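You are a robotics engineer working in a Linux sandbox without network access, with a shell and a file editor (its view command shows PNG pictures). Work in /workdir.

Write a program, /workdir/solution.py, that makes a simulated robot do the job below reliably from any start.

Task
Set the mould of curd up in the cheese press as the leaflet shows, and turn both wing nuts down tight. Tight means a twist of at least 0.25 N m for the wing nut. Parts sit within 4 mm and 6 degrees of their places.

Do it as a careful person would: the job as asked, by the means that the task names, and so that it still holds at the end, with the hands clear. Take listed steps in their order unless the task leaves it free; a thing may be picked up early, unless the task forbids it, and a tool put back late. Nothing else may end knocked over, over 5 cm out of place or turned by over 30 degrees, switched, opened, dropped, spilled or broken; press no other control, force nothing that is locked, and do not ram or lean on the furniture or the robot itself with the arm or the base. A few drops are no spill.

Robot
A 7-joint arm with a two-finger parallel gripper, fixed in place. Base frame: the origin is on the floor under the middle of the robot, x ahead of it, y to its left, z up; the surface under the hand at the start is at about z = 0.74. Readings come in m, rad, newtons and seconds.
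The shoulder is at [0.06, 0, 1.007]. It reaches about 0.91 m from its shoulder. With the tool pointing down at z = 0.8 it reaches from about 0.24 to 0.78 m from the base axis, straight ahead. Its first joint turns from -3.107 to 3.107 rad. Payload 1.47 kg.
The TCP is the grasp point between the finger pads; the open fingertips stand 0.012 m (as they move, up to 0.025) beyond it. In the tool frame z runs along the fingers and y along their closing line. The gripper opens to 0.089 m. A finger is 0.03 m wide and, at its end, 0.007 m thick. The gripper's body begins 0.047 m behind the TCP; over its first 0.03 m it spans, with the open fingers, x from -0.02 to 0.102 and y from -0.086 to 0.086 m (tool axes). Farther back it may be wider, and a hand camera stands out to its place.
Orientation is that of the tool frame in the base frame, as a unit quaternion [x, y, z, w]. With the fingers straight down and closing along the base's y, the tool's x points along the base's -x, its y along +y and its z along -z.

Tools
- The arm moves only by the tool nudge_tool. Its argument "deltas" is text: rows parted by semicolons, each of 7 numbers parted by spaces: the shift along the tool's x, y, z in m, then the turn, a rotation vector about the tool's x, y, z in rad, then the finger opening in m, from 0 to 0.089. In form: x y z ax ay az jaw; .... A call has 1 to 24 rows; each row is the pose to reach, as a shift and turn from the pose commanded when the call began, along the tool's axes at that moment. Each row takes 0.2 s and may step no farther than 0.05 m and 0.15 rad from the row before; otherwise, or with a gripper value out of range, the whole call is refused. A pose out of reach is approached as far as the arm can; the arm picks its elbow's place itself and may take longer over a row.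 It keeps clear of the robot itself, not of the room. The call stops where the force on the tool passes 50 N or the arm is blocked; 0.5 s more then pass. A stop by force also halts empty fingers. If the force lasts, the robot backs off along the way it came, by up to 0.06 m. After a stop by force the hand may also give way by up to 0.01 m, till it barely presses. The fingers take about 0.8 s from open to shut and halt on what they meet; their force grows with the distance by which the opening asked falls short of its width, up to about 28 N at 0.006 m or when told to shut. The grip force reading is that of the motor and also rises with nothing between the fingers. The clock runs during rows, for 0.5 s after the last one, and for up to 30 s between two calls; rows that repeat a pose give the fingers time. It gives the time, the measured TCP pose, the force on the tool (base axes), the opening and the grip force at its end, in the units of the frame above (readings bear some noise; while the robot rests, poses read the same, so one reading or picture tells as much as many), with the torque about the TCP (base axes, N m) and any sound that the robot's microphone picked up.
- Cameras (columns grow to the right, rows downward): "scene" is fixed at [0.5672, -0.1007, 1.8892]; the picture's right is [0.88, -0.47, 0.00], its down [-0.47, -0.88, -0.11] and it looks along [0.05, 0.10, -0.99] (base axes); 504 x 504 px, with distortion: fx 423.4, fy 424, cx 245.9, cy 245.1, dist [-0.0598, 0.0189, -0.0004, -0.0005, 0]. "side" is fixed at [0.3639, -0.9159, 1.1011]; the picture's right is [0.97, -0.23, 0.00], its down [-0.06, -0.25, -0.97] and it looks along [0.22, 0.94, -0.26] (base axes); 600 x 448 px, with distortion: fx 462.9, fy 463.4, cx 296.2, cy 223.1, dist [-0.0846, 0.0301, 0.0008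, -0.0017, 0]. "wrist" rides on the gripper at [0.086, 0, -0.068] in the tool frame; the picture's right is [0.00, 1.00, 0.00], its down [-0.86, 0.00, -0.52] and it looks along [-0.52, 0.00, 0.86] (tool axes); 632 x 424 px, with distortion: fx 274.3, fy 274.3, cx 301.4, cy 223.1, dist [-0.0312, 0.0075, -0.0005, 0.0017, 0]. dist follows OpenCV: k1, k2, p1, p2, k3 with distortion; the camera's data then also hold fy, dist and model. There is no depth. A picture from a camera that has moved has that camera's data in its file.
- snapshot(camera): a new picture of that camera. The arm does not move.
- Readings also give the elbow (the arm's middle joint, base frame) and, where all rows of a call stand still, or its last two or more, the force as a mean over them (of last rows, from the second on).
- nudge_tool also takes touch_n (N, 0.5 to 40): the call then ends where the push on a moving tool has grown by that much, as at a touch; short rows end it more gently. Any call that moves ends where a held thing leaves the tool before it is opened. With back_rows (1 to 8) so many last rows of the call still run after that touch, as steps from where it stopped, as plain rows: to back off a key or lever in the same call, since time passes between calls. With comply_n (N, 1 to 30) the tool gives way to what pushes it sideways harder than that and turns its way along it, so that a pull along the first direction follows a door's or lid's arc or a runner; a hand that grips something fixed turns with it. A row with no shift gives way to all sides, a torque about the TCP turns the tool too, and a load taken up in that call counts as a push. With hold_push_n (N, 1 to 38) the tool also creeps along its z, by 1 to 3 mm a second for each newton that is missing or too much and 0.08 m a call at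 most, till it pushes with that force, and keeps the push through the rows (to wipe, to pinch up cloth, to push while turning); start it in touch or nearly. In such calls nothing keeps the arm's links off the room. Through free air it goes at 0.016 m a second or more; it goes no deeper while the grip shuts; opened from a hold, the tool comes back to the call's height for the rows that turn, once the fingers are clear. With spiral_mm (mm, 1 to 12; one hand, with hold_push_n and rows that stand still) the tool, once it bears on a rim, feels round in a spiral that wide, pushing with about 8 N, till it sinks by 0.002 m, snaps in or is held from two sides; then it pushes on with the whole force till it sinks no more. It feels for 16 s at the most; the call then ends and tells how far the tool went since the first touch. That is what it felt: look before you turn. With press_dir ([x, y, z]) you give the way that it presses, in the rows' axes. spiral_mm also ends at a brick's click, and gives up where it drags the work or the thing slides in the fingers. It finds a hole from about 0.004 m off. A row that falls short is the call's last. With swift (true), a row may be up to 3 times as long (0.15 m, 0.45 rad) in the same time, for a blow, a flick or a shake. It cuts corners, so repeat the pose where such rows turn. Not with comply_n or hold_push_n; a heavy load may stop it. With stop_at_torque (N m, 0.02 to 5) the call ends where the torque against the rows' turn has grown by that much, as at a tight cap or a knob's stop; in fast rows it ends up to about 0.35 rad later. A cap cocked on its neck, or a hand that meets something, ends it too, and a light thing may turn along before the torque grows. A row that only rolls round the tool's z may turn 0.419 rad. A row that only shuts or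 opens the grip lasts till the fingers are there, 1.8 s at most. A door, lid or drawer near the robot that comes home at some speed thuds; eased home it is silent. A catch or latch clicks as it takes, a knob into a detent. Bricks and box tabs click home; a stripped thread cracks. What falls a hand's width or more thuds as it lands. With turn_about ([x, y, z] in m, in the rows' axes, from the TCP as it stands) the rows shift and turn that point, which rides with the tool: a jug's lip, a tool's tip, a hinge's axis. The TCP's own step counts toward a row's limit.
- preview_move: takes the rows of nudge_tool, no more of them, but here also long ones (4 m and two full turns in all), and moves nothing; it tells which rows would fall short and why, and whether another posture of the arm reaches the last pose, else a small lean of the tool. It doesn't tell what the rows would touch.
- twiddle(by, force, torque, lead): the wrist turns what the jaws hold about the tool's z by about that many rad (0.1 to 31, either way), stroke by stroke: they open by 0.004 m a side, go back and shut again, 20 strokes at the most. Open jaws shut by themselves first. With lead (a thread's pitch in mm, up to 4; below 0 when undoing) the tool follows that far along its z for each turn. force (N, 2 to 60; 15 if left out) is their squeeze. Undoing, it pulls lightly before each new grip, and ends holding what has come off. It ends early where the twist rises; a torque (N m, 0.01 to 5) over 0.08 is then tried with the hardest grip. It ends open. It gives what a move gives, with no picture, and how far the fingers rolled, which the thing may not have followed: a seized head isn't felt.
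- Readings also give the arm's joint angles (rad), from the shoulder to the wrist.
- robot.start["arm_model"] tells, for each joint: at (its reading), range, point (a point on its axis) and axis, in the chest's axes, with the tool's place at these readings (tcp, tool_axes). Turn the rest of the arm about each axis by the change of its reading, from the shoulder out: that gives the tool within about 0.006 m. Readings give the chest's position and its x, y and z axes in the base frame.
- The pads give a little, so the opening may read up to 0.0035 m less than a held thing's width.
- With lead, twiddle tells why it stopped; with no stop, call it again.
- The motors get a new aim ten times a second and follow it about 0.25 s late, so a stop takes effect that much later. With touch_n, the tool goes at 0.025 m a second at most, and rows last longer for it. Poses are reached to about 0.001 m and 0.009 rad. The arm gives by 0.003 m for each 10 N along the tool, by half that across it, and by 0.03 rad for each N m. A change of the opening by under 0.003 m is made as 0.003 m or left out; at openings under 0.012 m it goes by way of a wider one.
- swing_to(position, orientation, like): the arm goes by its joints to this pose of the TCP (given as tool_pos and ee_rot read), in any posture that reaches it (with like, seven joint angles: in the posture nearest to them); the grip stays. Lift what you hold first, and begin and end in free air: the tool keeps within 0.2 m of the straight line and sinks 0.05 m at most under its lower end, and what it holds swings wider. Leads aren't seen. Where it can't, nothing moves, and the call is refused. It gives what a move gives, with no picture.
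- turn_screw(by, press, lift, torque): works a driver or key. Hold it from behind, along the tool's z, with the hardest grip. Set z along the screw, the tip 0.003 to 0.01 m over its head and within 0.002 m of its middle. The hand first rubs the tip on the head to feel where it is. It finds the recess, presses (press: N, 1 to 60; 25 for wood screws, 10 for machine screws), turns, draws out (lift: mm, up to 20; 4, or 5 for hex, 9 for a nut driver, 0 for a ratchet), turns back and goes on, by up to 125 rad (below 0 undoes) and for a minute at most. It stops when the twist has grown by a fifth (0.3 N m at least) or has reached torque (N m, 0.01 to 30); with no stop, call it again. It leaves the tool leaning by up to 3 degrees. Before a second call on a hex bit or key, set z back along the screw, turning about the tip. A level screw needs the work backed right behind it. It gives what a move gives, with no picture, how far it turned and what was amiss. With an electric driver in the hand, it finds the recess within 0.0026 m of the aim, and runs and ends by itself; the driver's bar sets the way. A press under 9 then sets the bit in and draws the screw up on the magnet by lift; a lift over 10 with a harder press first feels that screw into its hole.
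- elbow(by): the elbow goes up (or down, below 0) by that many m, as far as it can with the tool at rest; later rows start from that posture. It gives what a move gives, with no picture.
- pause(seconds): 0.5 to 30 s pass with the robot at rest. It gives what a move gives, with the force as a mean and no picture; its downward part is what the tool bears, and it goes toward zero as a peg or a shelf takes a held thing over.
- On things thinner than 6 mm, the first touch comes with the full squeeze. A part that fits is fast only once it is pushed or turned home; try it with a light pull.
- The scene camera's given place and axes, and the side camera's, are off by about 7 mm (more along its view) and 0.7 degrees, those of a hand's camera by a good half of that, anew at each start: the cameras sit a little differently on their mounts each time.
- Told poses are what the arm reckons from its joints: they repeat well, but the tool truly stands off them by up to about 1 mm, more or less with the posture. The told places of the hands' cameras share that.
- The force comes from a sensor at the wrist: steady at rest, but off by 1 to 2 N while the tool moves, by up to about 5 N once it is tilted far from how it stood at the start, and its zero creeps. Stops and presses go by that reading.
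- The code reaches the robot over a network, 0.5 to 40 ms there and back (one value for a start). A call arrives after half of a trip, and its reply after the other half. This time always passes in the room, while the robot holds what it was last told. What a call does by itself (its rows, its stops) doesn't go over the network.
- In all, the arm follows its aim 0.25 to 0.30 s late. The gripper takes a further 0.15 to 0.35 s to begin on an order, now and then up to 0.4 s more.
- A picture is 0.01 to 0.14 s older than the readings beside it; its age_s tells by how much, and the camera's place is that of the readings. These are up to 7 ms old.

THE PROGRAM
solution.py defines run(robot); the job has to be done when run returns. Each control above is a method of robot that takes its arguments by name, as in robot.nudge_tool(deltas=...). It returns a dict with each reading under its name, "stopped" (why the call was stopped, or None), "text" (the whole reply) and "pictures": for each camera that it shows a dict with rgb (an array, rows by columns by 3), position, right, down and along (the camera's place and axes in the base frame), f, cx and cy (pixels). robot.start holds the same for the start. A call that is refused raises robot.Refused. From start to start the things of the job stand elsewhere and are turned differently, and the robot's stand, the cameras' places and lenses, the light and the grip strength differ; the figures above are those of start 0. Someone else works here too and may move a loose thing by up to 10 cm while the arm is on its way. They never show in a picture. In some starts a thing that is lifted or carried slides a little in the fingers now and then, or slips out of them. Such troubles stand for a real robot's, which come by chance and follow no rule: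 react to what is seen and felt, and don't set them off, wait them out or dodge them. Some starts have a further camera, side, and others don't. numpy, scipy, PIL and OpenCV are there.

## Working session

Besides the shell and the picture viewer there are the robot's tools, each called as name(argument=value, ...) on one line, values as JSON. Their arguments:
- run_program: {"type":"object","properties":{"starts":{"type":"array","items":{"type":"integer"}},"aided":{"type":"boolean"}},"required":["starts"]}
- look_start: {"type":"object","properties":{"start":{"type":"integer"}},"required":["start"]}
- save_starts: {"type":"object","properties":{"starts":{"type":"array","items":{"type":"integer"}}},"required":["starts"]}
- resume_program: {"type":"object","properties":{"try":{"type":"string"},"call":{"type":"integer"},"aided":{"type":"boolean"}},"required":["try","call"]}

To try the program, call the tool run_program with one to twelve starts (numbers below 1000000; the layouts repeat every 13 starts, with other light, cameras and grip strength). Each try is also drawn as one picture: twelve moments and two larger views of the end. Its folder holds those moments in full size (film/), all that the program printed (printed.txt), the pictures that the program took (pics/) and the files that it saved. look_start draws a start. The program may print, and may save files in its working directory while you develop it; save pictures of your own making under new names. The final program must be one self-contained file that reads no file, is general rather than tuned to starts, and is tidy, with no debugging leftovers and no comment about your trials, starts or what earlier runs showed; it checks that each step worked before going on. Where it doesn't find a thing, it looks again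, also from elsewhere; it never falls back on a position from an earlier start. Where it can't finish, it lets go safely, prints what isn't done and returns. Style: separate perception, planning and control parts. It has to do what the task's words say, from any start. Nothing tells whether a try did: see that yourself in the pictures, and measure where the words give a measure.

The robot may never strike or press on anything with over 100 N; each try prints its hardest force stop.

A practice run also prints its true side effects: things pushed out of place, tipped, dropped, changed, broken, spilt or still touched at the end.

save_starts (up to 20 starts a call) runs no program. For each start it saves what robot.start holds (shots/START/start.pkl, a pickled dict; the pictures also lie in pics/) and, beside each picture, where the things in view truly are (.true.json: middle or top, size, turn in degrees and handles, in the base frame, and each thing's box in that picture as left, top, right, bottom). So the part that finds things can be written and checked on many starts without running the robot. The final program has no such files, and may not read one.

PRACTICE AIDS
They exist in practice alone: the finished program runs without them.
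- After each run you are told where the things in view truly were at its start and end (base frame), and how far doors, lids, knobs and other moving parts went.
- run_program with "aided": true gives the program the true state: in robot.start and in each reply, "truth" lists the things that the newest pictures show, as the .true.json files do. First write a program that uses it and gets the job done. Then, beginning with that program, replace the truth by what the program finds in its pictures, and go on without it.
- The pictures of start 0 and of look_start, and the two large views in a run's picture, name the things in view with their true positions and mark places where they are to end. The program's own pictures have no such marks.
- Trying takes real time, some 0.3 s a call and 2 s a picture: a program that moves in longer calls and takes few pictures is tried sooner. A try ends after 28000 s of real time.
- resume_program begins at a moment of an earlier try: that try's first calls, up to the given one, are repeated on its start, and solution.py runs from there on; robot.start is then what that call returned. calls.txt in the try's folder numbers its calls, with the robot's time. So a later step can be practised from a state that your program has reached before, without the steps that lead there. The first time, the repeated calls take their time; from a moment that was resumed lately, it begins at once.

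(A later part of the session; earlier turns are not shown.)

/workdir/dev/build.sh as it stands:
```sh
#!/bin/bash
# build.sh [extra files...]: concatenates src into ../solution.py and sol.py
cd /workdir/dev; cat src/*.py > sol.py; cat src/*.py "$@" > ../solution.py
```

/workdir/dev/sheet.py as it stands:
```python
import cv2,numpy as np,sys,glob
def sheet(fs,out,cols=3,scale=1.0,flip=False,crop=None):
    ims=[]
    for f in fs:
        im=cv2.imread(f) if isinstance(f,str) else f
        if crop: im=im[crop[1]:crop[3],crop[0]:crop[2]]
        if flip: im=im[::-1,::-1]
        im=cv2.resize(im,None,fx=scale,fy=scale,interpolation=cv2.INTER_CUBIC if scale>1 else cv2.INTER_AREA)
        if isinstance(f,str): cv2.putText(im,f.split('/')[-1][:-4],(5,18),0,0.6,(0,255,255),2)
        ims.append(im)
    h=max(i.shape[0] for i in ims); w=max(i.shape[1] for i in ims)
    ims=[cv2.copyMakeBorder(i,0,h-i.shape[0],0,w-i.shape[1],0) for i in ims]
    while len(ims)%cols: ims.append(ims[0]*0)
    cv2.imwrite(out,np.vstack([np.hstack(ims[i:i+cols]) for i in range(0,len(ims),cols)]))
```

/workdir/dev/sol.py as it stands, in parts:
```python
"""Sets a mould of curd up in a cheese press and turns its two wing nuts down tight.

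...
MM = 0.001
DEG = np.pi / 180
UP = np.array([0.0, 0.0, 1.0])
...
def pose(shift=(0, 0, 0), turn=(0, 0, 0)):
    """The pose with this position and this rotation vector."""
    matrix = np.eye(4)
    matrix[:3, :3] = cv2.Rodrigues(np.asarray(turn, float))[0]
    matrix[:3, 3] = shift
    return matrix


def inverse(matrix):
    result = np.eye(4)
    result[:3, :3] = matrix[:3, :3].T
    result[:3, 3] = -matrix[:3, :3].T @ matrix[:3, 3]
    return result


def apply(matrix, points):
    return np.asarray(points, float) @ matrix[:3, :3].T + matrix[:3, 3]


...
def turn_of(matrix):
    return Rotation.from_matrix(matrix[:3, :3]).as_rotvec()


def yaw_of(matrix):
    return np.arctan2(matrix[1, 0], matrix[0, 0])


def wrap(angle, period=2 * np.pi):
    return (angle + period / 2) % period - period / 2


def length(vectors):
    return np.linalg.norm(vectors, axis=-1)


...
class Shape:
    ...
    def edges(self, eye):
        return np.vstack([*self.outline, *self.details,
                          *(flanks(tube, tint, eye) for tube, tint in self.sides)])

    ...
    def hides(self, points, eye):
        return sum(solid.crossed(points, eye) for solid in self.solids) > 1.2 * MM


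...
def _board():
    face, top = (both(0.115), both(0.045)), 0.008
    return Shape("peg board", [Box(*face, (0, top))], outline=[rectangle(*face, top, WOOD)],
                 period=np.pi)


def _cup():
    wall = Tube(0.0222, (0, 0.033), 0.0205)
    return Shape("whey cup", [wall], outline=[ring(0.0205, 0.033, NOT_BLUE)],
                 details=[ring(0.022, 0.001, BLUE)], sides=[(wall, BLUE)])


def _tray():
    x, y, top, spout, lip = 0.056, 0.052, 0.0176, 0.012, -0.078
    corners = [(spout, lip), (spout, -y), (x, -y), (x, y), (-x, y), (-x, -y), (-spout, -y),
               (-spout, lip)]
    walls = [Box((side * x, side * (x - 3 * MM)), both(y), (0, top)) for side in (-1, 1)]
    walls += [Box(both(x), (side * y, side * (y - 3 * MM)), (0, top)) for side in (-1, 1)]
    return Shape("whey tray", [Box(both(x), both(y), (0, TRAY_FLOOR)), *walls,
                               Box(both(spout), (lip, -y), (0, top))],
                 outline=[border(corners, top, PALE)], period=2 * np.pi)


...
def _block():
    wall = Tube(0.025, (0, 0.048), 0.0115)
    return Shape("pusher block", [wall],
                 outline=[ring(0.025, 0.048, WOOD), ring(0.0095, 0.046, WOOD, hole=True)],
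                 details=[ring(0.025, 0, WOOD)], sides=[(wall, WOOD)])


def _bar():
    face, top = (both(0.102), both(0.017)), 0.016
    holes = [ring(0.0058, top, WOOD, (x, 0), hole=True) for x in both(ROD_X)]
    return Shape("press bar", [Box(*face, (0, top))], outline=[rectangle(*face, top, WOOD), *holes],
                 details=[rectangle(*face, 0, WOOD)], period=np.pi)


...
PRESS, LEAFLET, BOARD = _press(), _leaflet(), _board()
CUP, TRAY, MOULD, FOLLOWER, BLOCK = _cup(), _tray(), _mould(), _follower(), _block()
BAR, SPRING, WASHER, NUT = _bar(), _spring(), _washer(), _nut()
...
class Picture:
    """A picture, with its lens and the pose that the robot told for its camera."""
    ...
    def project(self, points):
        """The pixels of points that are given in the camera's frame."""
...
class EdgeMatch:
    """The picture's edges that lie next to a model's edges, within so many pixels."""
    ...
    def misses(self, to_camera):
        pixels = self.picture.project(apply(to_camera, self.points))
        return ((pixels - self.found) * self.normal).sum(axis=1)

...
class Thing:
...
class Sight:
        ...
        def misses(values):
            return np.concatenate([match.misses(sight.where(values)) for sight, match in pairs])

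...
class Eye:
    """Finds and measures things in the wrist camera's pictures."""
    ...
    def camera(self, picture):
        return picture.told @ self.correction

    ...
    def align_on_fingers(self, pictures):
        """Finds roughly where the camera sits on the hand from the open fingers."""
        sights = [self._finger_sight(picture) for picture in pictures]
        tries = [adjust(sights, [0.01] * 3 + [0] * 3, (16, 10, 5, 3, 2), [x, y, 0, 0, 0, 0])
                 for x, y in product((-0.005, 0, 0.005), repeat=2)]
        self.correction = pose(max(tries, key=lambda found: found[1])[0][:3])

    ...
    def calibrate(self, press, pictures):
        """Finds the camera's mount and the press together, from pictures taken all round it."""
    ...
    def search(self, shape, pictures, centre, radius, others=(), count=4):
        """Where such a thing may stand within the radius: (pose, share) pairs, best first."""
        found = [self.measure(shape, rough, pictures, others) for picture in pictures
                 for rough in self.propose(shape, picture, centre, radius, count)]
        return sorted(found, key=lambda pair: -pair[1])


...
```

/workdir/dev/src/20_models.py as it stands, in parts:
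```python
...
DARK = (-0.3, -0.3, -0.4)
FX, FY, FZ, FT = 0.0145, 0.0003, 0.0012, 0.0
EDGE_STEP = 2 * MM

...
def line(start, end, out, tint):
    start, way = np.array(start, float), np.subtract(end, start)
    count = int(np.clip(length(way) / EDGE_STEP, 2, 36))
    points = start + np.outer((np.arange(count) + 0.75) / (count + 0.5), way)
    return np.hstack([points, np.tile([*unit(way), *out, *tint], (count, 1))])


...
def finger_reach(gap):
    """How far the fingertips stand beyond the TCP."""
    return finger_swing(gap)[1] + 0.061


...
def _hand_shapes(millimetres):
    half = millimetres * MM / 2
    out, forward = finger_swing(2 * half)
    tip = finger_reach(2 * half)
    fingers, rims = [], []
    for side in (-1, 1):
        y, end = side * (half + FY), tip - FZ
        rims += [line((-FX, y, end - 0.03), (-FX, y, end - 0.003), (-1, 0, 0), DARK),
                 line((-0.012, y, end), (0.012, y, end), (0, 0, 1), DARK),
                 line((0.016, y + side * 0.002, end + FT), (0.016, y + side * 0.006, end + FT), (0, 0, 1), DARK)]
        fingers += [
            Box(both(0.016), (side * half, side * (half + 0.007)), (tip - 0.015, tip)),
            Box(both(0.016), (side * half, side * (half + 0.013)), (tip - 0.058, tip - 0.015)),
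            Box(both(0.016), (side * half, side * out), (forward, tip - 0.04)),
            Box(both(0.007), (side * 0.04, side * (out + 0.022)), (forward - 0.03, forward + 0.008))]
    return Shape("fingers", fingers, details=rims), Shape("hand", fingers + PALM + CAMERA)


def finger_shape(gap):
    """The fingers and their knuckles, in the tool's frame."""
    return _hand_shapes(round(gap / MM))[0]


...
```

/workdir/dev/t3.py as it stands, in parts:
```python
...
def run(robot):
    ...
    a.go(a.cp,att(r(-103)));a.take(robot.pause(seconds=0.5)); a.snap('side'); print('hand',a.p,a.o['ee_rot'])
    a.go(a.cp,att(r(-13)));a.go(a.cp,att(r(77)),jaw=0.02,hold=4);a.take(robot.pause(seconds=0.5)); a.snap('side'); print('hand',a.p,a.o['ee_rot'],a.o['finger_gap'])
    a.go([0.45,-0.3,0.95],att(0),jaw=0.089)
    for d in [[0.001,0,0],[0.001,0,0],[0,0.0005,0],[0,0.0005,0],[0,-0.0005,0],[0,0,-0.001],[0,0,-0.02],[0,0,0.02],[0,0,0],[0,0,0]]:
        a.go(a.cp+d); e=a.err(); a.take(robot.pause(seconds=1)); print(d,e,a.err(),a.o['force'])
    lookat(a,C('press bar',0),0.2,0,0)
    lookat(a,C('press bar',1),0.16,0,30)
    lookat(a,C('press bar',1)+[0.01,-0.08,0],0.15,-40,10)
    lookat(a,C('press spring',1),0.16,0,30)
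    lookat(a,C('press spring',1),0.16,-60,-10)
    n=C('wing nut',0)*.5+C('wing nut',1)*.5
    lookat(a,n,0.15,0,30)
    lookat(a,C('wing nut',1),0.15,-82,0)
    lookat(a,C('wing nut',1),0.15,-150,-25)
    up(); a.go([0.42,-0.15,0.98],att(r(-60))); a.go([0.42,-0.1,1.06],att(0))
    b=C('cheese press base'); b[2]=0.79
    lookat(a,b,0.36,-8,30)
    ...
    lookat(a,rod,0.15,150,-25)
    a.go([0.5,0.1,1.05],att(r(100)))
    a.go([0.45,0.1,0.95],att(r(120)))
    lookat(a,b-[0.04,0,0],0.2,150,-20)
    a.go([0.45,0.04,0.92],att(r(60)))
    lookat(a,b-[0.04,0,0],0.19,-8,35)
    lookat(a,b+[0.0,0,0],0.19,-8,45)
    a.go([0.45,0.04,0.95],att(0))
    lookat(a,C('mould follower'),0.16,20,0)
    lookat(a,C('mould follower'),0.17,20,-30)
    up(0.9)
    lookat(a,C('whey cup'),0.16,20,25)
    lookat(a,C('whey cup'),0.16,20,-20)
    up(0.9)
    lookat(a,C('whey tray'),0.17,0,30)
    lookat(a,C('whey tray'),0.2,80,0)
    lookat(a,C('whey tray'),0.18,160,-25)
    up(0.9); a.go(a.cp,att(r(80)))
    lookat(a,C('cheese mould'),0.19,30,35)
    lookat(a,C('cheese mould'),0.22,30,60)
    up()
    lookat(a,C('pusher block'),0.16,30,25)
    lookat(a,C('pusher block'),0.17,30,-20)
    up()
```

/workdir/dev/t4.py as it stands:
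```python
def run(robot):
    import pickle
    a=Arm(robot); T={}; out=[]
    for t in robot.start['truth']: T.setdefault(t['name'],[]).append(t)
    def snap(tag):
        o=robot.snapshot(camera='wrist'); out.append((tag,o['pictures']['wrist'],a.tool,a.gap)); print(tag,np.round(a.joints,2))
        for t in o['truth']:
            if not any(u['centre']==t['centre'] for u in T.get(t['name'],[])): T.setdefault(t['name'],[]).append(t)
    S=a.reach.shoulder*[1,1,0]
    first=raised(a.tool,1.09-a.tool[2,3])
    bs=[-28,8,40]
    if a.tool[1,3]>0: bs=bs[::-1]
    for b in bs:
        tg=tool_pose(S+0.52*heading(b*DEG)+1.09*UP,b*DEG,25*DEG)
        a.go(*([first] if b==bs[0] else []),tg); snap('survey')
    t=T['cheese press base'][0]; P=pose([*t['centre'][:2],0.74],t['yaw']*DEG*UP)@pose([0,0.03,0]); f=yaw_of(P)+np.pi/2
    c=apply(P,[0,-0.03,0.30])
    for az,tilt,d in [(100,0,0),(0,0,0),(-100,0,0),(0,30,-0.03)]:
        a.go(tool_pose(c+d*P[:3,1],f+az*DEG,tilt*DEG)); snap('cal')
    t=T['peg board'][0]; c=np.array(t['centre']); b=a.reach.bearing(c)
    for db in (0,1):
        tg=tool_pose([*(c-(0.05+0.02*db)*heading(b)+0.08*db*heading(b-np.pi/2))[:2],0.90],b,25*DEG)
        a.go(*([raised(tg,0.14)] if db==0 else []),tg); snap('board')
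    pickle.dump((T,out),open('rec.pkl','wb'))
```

View /workdir/view/a.png

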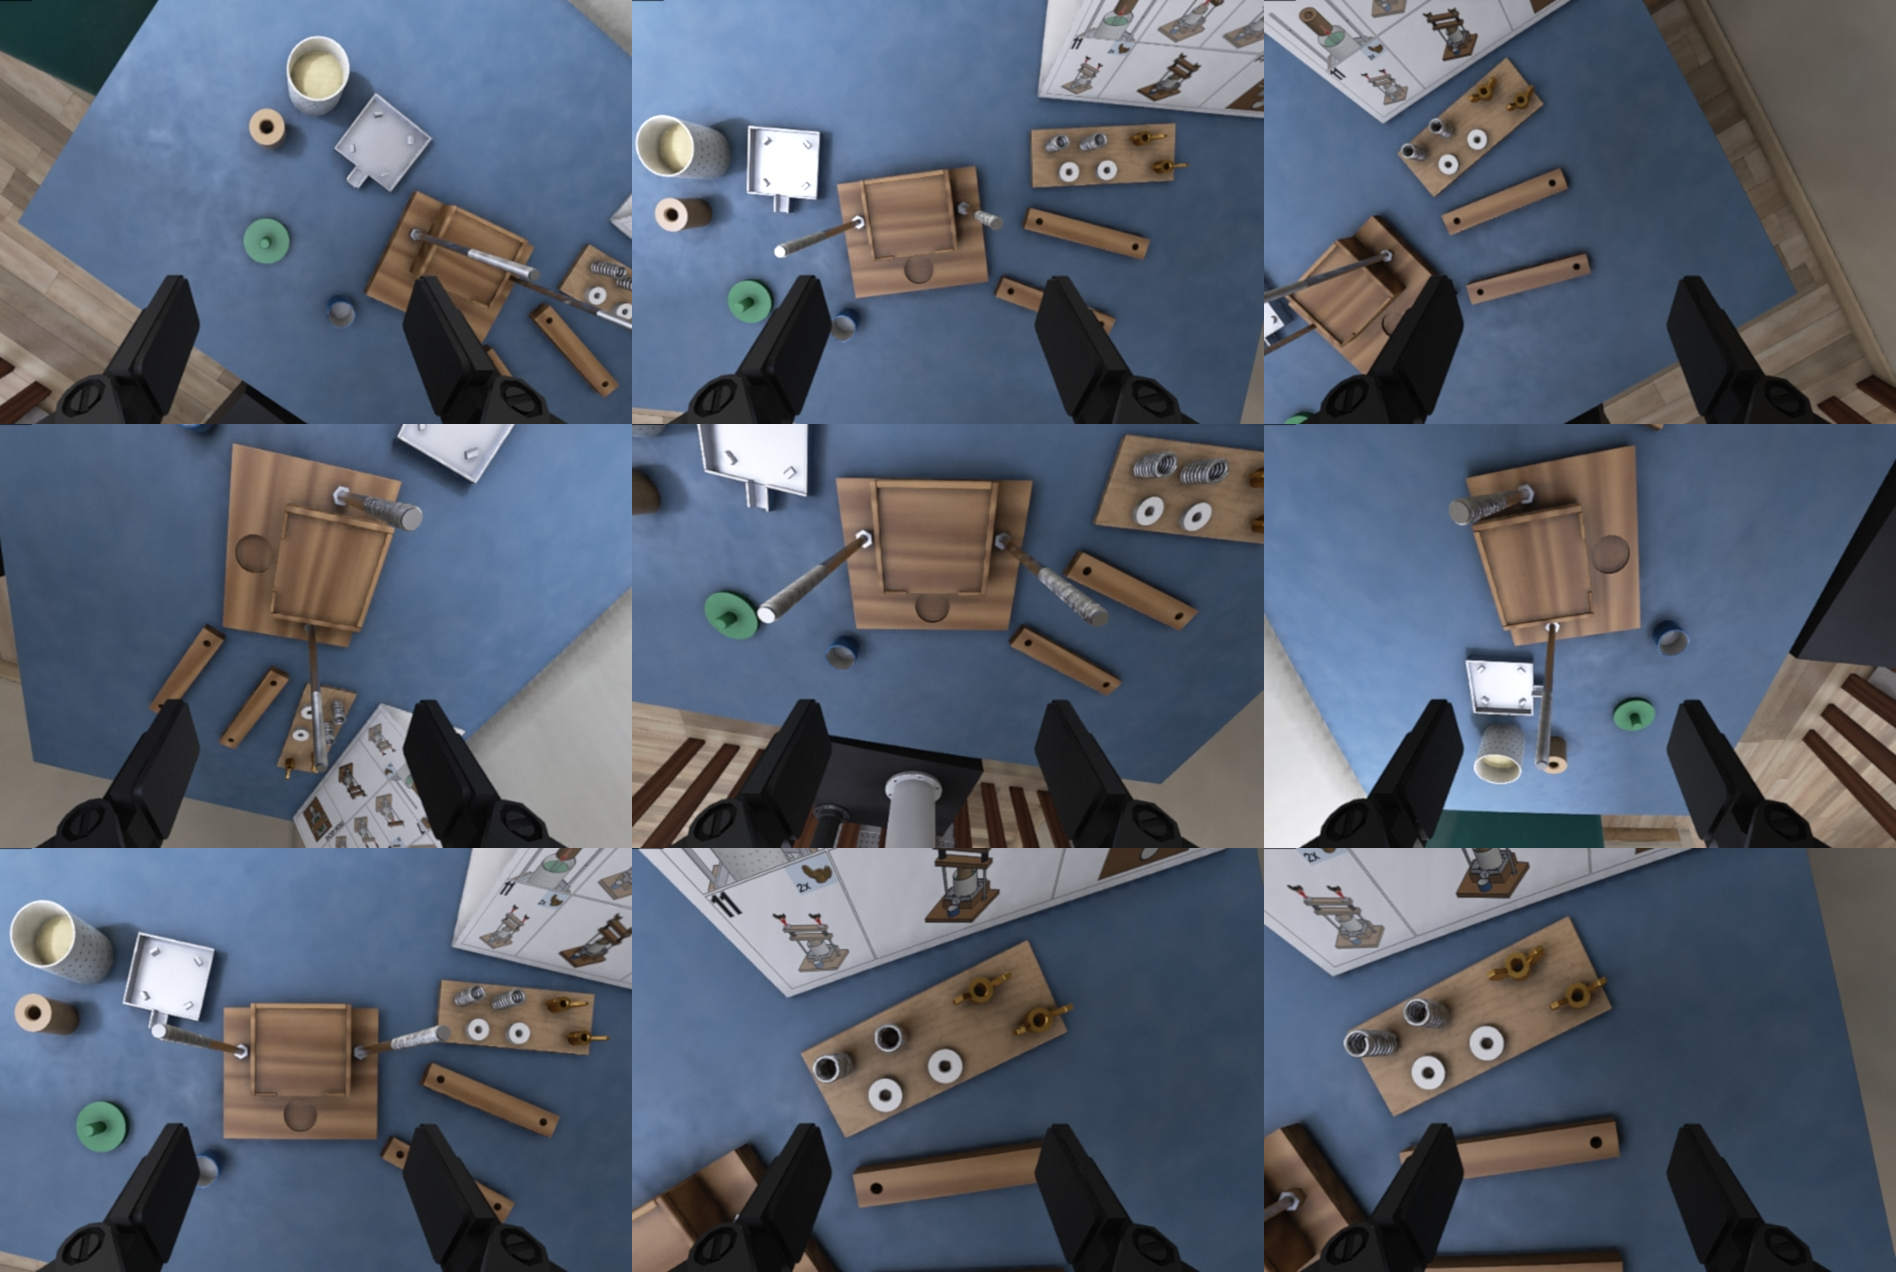

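```bash
cd /workdir/dev; cat > lib.py <<'E'
import pickle,sys,cv2,numpy as np,time
import sol
from sol import *
from sheet import sheet
np.set_printoptions(precision=2,suppress=True,linewidth=170)
STARTS=[0,1,3,4,5,6,7,8,10,11,12]
NAMES={'cheese press base':PRESS,'whey cup':CUP,'whey tray':TRAY,'cheese mould':MOULD,'mould follower':FOLLOWER,'pusher block':BLOCK,'press bar':BAR,'press spring':SPRING,'thrust washer':WASHER,'wing nut':NUT,'peg board':BOARD,'leaflet':LEAFLET}
def true_pose(t):
    s=NAMES[t['name']]; z=0.748 if s in (SPRING,WASHER,NUT) else 0.74
    P=pose([*t['centre'][:2],z],t['yaw']*DEG*UP)
    dy={PRESS:0.03,TRAY:0.013,LEAFLET:-0.07}.get(s,0)
    return P@pose([0,dy,0])
def load(s):
    T,out=pickle.load(open(f'/workdir/dev/data/005_start{s}/rec.pkl','rb'))
    things=[Thing(NAMES[k],true_pose(t)) for k,v in T.items() for t in v]
    return things,[Picture(o[1],o[2],o[3]) for o in out]
def draw(eye,pic,things,scale=2,im=None,col=(0,0,255)):
    if im is None: im=cv2.resize(np.uint8(np.clip(pic.rgb[...,::-1],0,255)),None,fx=scale,fy=scale,interpolation=cv2.INTER_CUBIC)
    back=inverse(eye.camera(pic))
    for t in things:
        tc=back@t.pose; e=t.shape.edges(inverse(tc)[:3,3]); e=e[~t.shape.hides(e[:,:3],inverse(tc)[:3,3])]
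        p=apply(tc,e[:,:3]); p=p[p[:,2]>0.02]
        for u in (pic.project(p)+0.5)*scale-0.5:
            if abs(u).max()<5000: cv2.circle(im,(int(round(u[0]*16)),int(round(u[1]*16))),12,col,-1,cv2.LINE_AA,4)
    return im
E
cat > e1.py <<'E'
from lib import *
for s in STARTS:
    things,pics=load(s); eye=Eye()
    P=[t for t in things if t.shape is PRESS][0].pose
    t0=time.time()
    eye.align_on_fingers(pics[:3]); c0=eye.correction.copy(); t1=time.time()
    f=eye.search(PRESS,pics[:3],np.array([0.6,0.05,0.74]),0.3); t2=time.time()
    print(s,'fing',c0[:3,3]*1e3,'press',[(round(sh,2),round(length(p[:3,3]-P[:3,3])*1e3)) for p,sh in f[:6]],round(t1-t0,1),round(t2-t1,1))
    for F in (0,1):
        sol.FINGERS=F; eye.correction=c0.copy()
        p,sh=eye.calibrate(f[0][0],pics[:7])
        print('   F',F,eye.correction[:3,3]*1e3,turn_of(eye.correction)*1e3,'press err',(p[:3,3]-P[:3,3])*1e3,round(wrap(yaw_of(p)-yaw_of(P))/DEG,2),round(sh,2))
E
./build.sh t4.py; python e1.py
```

```text
0 fing [ 1.03 -1.87 -2.43] press [(np.float64(0.81), 1), (np.float64(0.81), 1), (np.float64(0.81), 1), (np.float64(0.41), 55), (np.float64(0.41), 55), (np.float64(0.38), 69)] 0.2 0.5
   F 0 [ 1.43 -1.54 -1.58] [-0.46 -0.61  1.31] press err [ 0.1  -0.35  0.14] -0.43 0.87
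   F 1 [ 1.23 -1.64 -2.01] [-1.09 -0.23  1.5 ] press err [ 0.09 -0.35  0.53] -0.43 0.87
1 fing [ 2.91 -3.33  8.49] press [(np.float64(0.83), 1), (np.float64(0.83), 1), (np.float64(0.83), 1), (np.float64(0.43), 60), (np.float64(0.43), 60), (np.float64(0.43), 60)] 0.1 0.5
   F 0 [ 3.01 -3.34  9.29] [-0.33 -1.04  0.66] press err [-0.55 -0.74 -0.14] -0.1 0.88
   F 1 [ 3.06 -3.38  8.64] [-1.05 -1.14  0.68] press err [-0.6  -0.76  0.44] -0.12 0.87
3 fing [ 0.01 -0.3  -0.73] press [(np.float64(0.72), 1), (np.float64(0.72), 1), (np.float64(0.71), 1), (np.float64(0.38), 60), (np.float64(0.38), 60), (np.float64(0.29), 43)] 0.1 0.5
   F 0 [-0.45  0.05  0.02] [ 2.27  4.71 -3.7 ] press err [ 0.29 -0.46 -0.66] -0.37 0.87
   F 1 [-0.91 -0.08 -0.83] [ 1.02  5.71 -3.06] press err [ 0.27 -0.45  0.22] -0.4 0.87
4 fing [-0.83  2.79 -3.86] press [(np.float64(0.66), 2), (np.float64(0.66), 2), (np.float64(0.65), 2), (np.float64(0.39), 57), (np.float64(0.38), 57), (np.float64(0.34), 61)] 0.1 0.5
   F 0 [-0.82  2.97 -2.82] [-3.28  4.51 -0.39] press err [-0.16 -0.47 -0.18] -0.4 0.87
   F 1 [-1.59  2.74 -3.38] [-4.3   6.09  0.19] press err [-0.11 -0.47  0.43] -0.41 0.86
5 fing [ -0.25   2.23 -11.76] press [(np.float64(0.65), 2), (np.float64(0.65), 2), (np.float64(0.65), 2), (np.float64(0.41), 58), (np.float64(0.41), 58), (np.float64(0.41), 58)] 0.1 0.5
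   F 0 [  0.44   1.65 -11.16] [-2.79 -6.03  2.11] press err [0.26 0.36 0.38] 0.1 0.88
   F 1 [  0.49   1.67 -11.43] [-3.   -6.1   1.88] press err [0.24 0.36 0.61] 0.1 0.88
6 fing [ 1.76 -6.83 -5.21] press [(np.float64(0.62), 1), (np.float64(0.62), 1), (np.float64(0.62), 1), (np.float64(0.3), 60), (np.float64(0.29), 60), (np.float64(0.24), 34)] 0.1 0.5
   F 0 [ 1.7  -5.98 -3.94] [ 5.73 -1.38  1.12] press err [ 0.51  0.73 -0.59] -0.12 0.9
   F 1 [ 1.98 -6.01 -4.9 ] [ 4.73 -1.89  0.93] press err [0.45 0.67 0.36] -0.13 0.89
7 fing [-5.52 -1.44  0.67] press [(np.float64(0.69), 2), (np.float64(0.68), 2), (np.float64(0.68), 2), (np.float64(0.4), 55), (np.float64(0.31), 30), (np.float64(0.29), 44)] 0.1 0.5
   F 0 [-4.93 -1.42  1.76] [-0.04 -4.9  -4.61] press err [ 0.77  0.89 -0.04] -0.08 0.85
   F 1 [-5.13 -1.32  0.77] [-0.78 -4.5  -4.36] press err [0.68 0.91 0.95] -0.1 0.84
8 fing [  0.96   0.06 -10.3 ] press [(np.float64(0.8), 1), (np.float64(0.8), 1), (np.float64(0.8), 1), (np.float64(0.45), 54), (np.float64(0.45), 54), (np.float64(0.44), 54)] 0.1 0.5
   F 0 [ 1.45  0.48 -8.86] [-1.39 -1.37 -1.74] press err [-0.09  0.12 -0.49] 0.12 0.87
   F 1 [ 0.92  0.42 -9.67] [-2.17 -0.36 -1.37] press err [-0.08  0.15  0.38] 0.09 0.86
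10 fing [ 3.6   4.12 -7.3 ] press [(np.float64(0.85), 3), (np.float64(0.85), 3), (np.float64(0.85), 3), (np.float64(0.48), 57), (np.float64(0.47), 57), (np.float64(0.33), 35)] 0.1 0.5
   F 0 [ 2.9   3.47 -5.99] [-7.11  0.25 -0.33] press err [ 0.52 -0.42  0.18] -0.0 0.88
   F 1 [ 3.29  3.61 -6.68] [-7.45 -0.55 -0.75] press err [ 0.44 -0.43  0.8 ] -0.03 0.87
11 fing [ 4.55 -0.6   0.91] press [(np.float64(0.79), 3), (np.float64(0.79), 3), (np.float64(0.79), 3), (np.float64(0.4), 63), (np.float64(0.4), 63), (np.float64(0.4), 63)] 0.1 0.5
   F 0 [4.63 0.69 1.16] [6.02 1.41 0.71] press err [-1.07  0.68 -0.49] -0.34 0.87
   F 1 [4.36 0.22 0.91] [4.71 1.9  0.92] press err [-1.04  0.68 -0.35] -0.31 0.85
12 fing [-3.88 -0.42 -6.43] press [(np.float64(0.48), 4), (np.float64(0.48), 4), (np.float64(0.46), 4), (np.float64(0.31), 62), (np.float64(0.31), 63), (np.float64(0.31), 63)] 0.1 0.5
   F 0 [-1.84  0.97 -5.65] [  6.45 -12.31   2.11] press err [-0.17  0.05 -0.4 ] 0.37 0.87
   F 1 [-2.29  0.46 -6.47] [  4.35 -11.35   2.88] press err [-0.21  0.08  0.14] 0.34 0.84
```

```bash
cd /workdir/dev; cat > e2.py <<'E'
from lib import *
sol.FINGERS=0
C={}
ims=[]
for s in STARTS:
    things,pics=load(s); eye=Eye()
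    P=[t for t in things if t.shape is PRESS][0].pose
    eye.align_on_fingers(pics[:3])
    p,sh=eye.calibrate(P,pics[:7]); p,sh=eye.calibrate(p,pics[:7])
    C[s]=(eye.correction,p)
    # finger edge misses
    rims=finger_shape(pics[0].gap).details
    row=[]
    for r in rims:
        v=[]
        for pic in pics[:7]:
            tc=inverse(eye.camera(pic))@pic.tool
            m=EdgeMatch(pic,r,tc,4); v+=list(m.misses(tc)[m.weight>0.5])
        row.append(np.median(v))
    print(s,pics[0].gap,np.array(row))
    if s in (0,12):
        pic=pics[1]; 
        im=cv2.resize(np.uint8(np.clip(255*(pic.rgb[...,::-1]/255)**0.55,0,255)),None,fx=4,fy=4,interpolation=cv2.INTER_CUBIC)
        im=draw(eye,pic,[Thing(finger_shape(pic.gap),pic.tool)],4,im)
        ims.append(im[1000:,350:2150])
pickle.dump(C,open('data/cal005.pkl','wb'))
sheet(ims,'/workdir/view/a.png',cols=1)
E
python e2.py
```

```text
0 0.0887 [-1.16 -1.2   2.   -0.1  -0.06  2.13]
1 0.0888 [-0.46 -1.02  1.57 -0.58 -1.    1.51]
3 0.0888 [-1.53 -1.98  1.5   0.32 -0.29  1.44]
4 0.0888 [-2.11 -2.06  1.96  0.83  0.72  2.32]
5 0.0888 [ 0.22 -0.5   1.04 -0.35 -0.43  1.42]
6 0.0888 [-0.17 -0.78  1.03 -1.21 -1.96  0.95]
7 0.0888 [-0.95 -1.64  0.73 -0.09 -1.29  0.28]
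8 0.0889 [-1.65 -1.87  1.43  0.19 -0.13  1.41]
10 0.089 [ 0.45 -0.39  0.64 -1.17 -1.6   0.74]
11 0.0888 [-1.48 -0.73  3.24 -0.21  0.53  2.85]
12 0.0888 [-1.92 -1.54  2.46 -0.16 -0.08  2.06]
```

View /workdir/view/a.png

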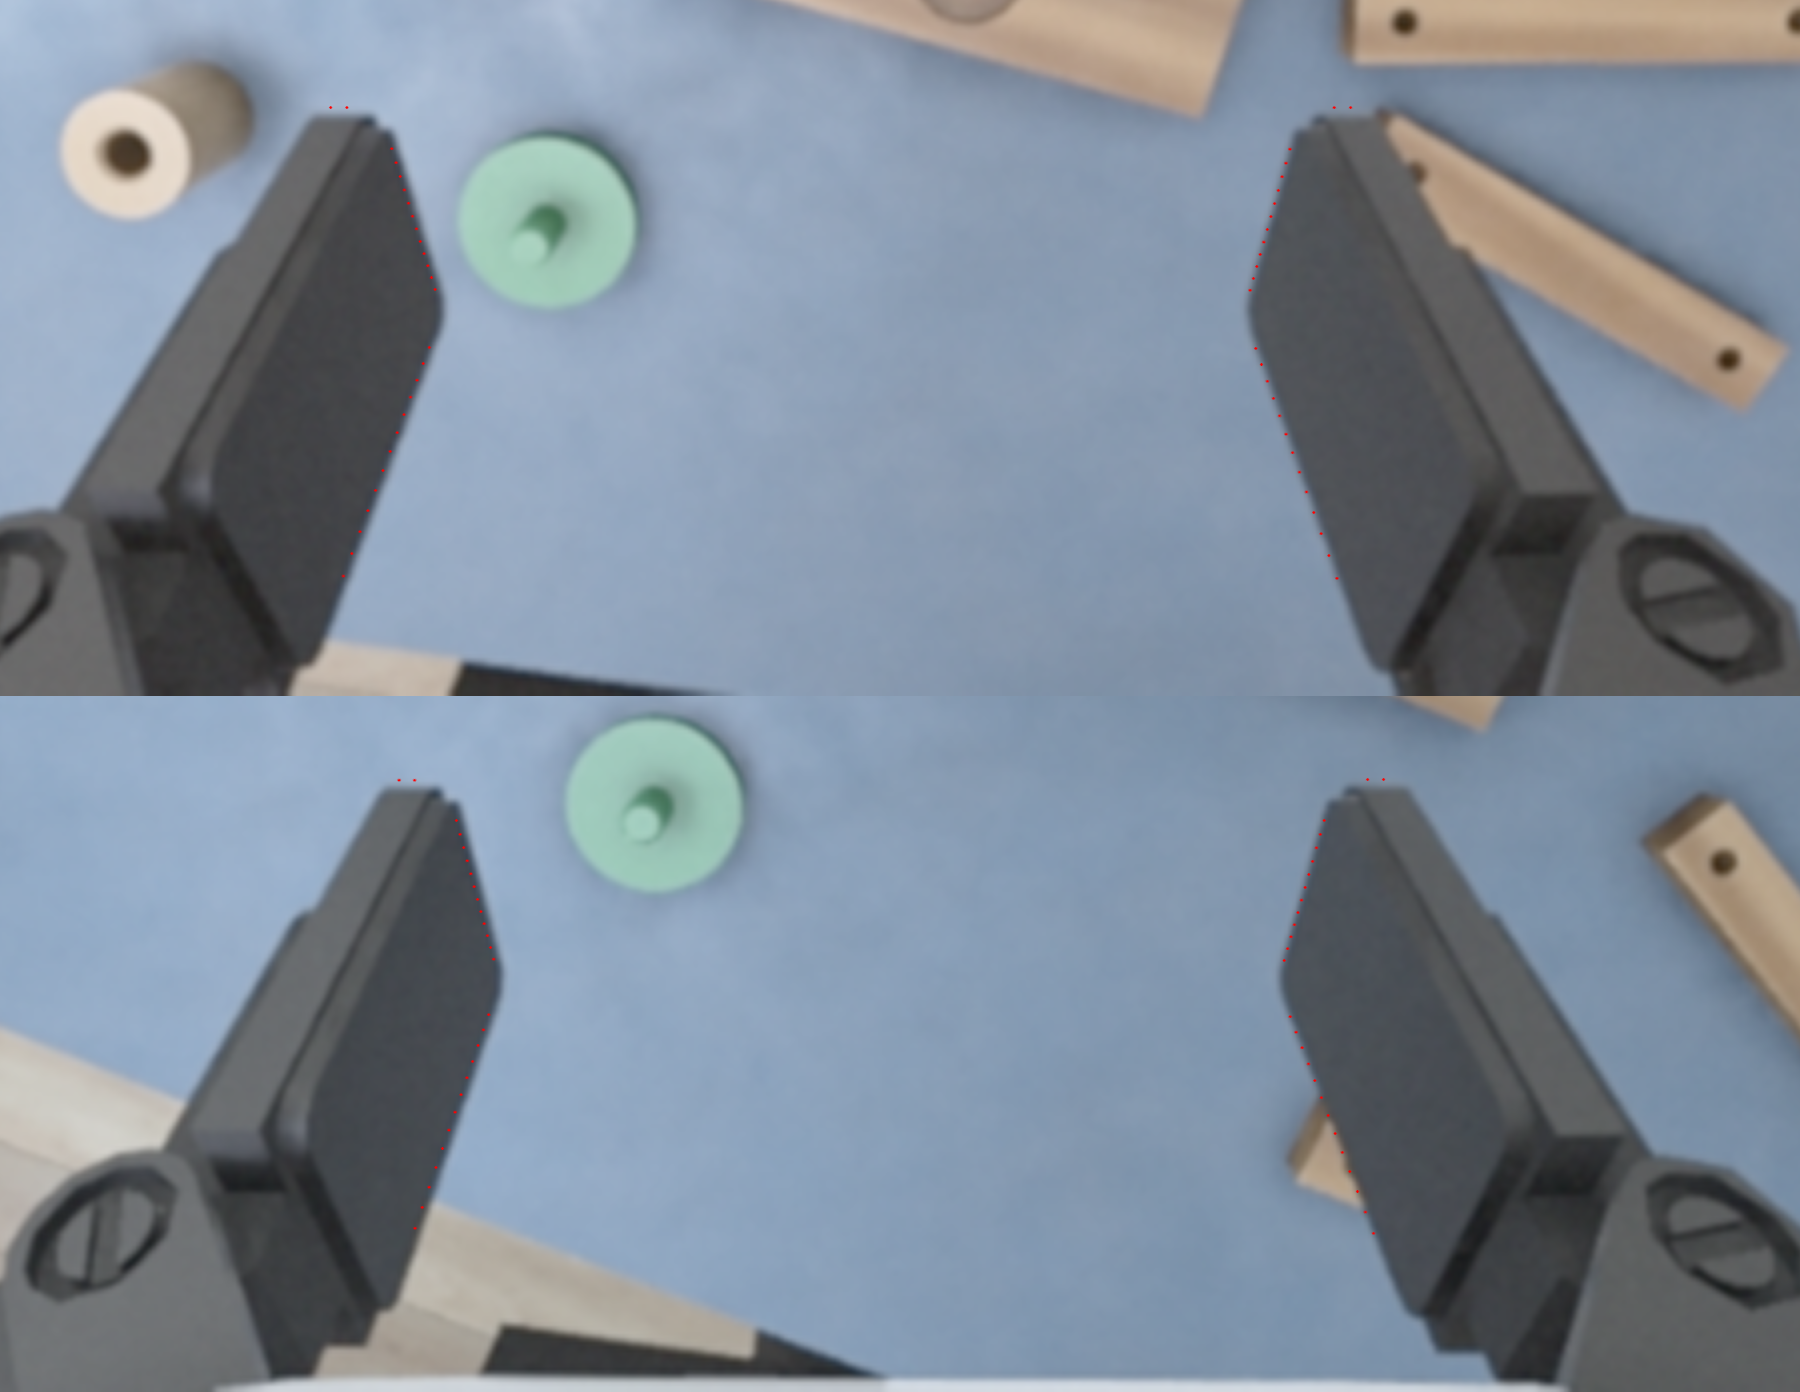

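```bash
cd /workdir/dev; cat > e3.py <<'E'
from lib import *
C=pickle.load(open('data/cal005.pkl','rb'))
D={s:load(s)[1][:7] for s in STARTS}
def rims(p,gap):
    FX,FY,FZ,FT,FO,FO2,FO3=np.array(p)*MM
    half=gap/2; tip=finger_reach(gap); R=[]
    for side in (-1,1):
        y,end=side*(half+FY),tip-FZ
        R+=[line((-FX,y,end-0.03),(-FX,y,end-0.003),(-1,0,0),DARK),
            line((-0.012,y,end),(0.012,y,end),(0,0,1),DARK),
            line((0.016,side*(half+0.003),tip-FT),(0.016,side*(half+0.0061),tip-FT),(0,0,1),DARK),
            line((0.016,side*(half+FO),tip-0.015),(0.016,side*(half+FO),tip-0.003),(0,side,0),DARK),
            line((0.016,side*(half+FO3),tip-0.035),(0.016,side*(half+FO2),tip-0.022),(0,side,0),DARK)]
    return R
p=np.array([14.5,0.0,1.2,2,7,7.7,7.7])
for it in range(4):
    M=[]
    for s in STARTS:
        eye=Eye(); eye.correction=C[s][0]
        for pic in D[s][:3]:
            tc=inverse(eye.camera(pic))@pic.tool
            M.append((tc,pic.gap,[EdgeMatch(pic,r,tc,4 if it<2 else 3) for r in rims(p,pic.gap)]))
    def res(p):
        o=[]
        for tc,g,ms in M:
            for m,r in zip(ms,rims(p,g)):
                if len(r)==len(m.points): m.points=r[:,:3]
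                o.append(m.misses(tc)*m.weight)
        return np.concatenate(o)
    r=least_squares(res,p,loss='soft_l1',x_scale=1,diff_step=None); p=r.x; print(p,np.median(abs(r.fun)))
E
python e3.py
```

```text
[13.14 -0.45  2.05  2.19  7.08  8.15  8.23] 0.7736489454464811
[13.12 -0.46  2.07  2.19  7.07  8.16  8.26] 0.7597253377228602
[13.12 -0.46  2.07  2.18  7.08  8.16  8.26] 0.762451099710761
[13.12 -0.45  2.07  2.18  7.07  8.16  8.26] 0.7601432056622593
```

```bash
cd /workdir/dev; python - <<'E'
import re
p='src/20_models.py'; s=open(p).read()
s=s.replace("FX, FY, FZ, FT = 0.0145, 0.0003, 0.0012, 0.0\n","")
a=s.index("        y, end = side * (half + FY)"); b=s.index("        fingers += [")
s=s[:a]+'''        pad, back, shank = side * (half + np.array([-0.0005, 0.007, 0.0081]))
        end = tip - 0.0021
        rims += [line((-0.0131, pad, end - 0.03), (-0.0131, pad, end - 0.003), (-1, 0, 0), DARK),
                 line((-0.012, pad, end), (0.012, pad, end), UP, DARK),
                 line((0.016, back, end - 0.013), (0.016, back, end - MM), (0, side, 0), DARK),
                 line((0.016, shank, end - 0.033), (0.016, shank, end - 0.02), (0, side, 0), DARK)]
'''+s[b:]
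open(p,'w').write(s)
E
./build.sh t4.py; python e1.py | sed 's/np.float64//g' | cut -c1-110
```

```text
0 fing [ 0.99 -1.61 -1.7 ] press [((0.84), 0), ((0.84), 0), ((0.84), 0), ((0.42), 55), ((0.41), 55), ((0.39), 
   F 0 [ 1.43 -1.54 -1.58] [-0.47 -0.61  1.31] press err [ 0.1  -0.35  0.13] -0.43 0.87
   F 1 [ 1.13 -1.6  -1.53] [-0.54 -0.02  1.61] press err [ 0.12 -0.33  0.11] -0.42 0.88
1 fing [ 2.84 -3.12  9.03] press [((0.85), 1), ((0.84), 1), ((0.84), 1), ((0.43), 60), ((0.43), 60), ((0.43), 
   F 0 [ 3.02 -3.34  9.29] [-0.32 -1.04  0.66] press err [-0.55 -0.74 -0.14] -0.1 0.88
   F 1 [ 2.97 -3.21  9.05] [-0.27 -0.94  0.77] press err [-0.57 -0.74  0.12] -0.1 0.88
3 fing [-0.01 -0.21 -0.09] press [((0.72), 1), ((0.72), 1), ((0.71), 1), ((0.4), 60), ((0.4), 60), ((0.29), 46
   F 0 [-0.45  0.05  0.03] [ 2.27  4.73 -3.68] press err [ 0.3  -0.46 -0.66] -0.37 0.87
   F 1 [-0.89 -0.05 -0.29] [ 1.64  5.63 -3.08] press err [ 0.33 -0.42 -0.24] -0.4 0.89
4 fing [-0.82  2.91 -3.16] press [((0.64), 2), ((0.63), 2), ((0.63), 2), ((0.39), 57), ((0.39), 57), ((0.31), 
   F 0 [-0.82  2.97 -2.81] [-3.27  4.51 -0.4 ] press err [-0.16 -0.46 -0.19] -0.4 0.87
   F 1 [-1.56  2.69 -2.82] [-3.9   6.04  0.06] press err [-0.07 -0.45 -0.06] -0.39 0.88
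5 fing [ -0.25   2.47 -10.86] press [((0.62), 2), ((0.62), 2), ((0.62), 2), ((0.39), 58), ((0.39), 58), ((0.39
   F 0 [  0.44   1.65 -11.15] [-2.78 -6.03  2.12] press err [0.26 0.36 0.38] 0.1 0.88
   F 1 [  0.53   2.   -10.77] [-1.54 -6.33  1.92] press err [0.26 0.4  0.09] 0.12 0.9
6 fing [ 1.75 -6.2  -4.29] press [((0.68), 1), ((0.67), 1), ((0.67), 1), ((0.31), 61), ((0.24), 61), ((0.23), 
   F 0 [ 1.7  -5.97 -3.94] [ 5.75 -1.37  1.11] press err [ 0.51  0.73 -0.59] -0.11 0.9
   F 1 [ 1.97 -5.53 -4.32] [ 6.45 -1.93  0.95] press err [ 0.46  0.71 -0.2 ] -0.12 0.9
7 fing [-5.39 -1.11  1.41] press [((0.7), 1), ((0.7), 1), ((0.7), 1), ((0.37), 56), ((0.32), 30), ((0.3), 41)]
   F 0 [-4.92 -1.4   1.76] [ 0.01 -4.94 -4.61] press err [ 0.77  0.89 -0.05] -0.08 0.85
   F 1 [-4.98 -1.05  1.32] [ 0.39 -4.8  -4.5 ] press err [0.68 0.92 0.46] -0.08 0.85
8 fing [ 0.94  0.63 -9.3 ] press [((0.81), 0), ((0.81), 0), ((0.81), 0), ((0.46), 55), ((0.46), 55), ((0.4), 6
   F 0 [ 1.45  0.49 -8.86] [-1.36 -1.39 -1.69] press err [-0.09  0.12 -0.5 ] 0.12 0.87
   F 1 [ 0.89  0.61 -9.01] [-1.16 -0.19 -1.17] press err [-0.06  0.15 -0.12] 0.12 0.88
10 fing [ 3.5   4.46 -6.43] press [((0.82), 2), ((0.82), 2), ((0.82), 2), ((0.44), 57), ((0.44), 57), ((0.3), 
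   F 0 [ 2.89  3.46 -5.98] [-7.12  0.26 -0.32] press err [ 0.52 -0.42  0.17] -0.0 0.88
   F 1 [ 3.2   3.74 -6.11] [-6.59 -0.33 -0.62] press err [ 0.48 -0.42  0.31] -0.01 0.87
11 fing [ 4.42 -0.39  1.56] press [((0.79), 3), ((0.79), 3), ((0.79), 3), ((0.41), 63), ((0.41), 63), ((0.4), 
   F 0 [4.64 0.7  1.16] [6.03 1.41 0.7 ] press err [-1.07  0.68 -0.5 ] -0.34 0.87
   F 1 [4.23 0.21 1.37] [5.16 2.18 1.09] press err [-0.98  0.68 -0.78] -0.31 0.85
12 fing [-3.77 -0.18 -5.62] press [((0.47), 4), ((0.47), 4), ((0.47), 4), ((0.32), 63), ((0.32), 63), ((0.24),
   F 0 [-1.84  0.97 -5.64] [  6.46 -12.3    2.11] press err [-0.17  0.05 -0.41] 0.37 0.87
   F 1 [-2.23  0.55 -5.89] [  5.2  -11.52   2.64] press err [-0.18  0.07 -0.29] 0.38 0.87
```

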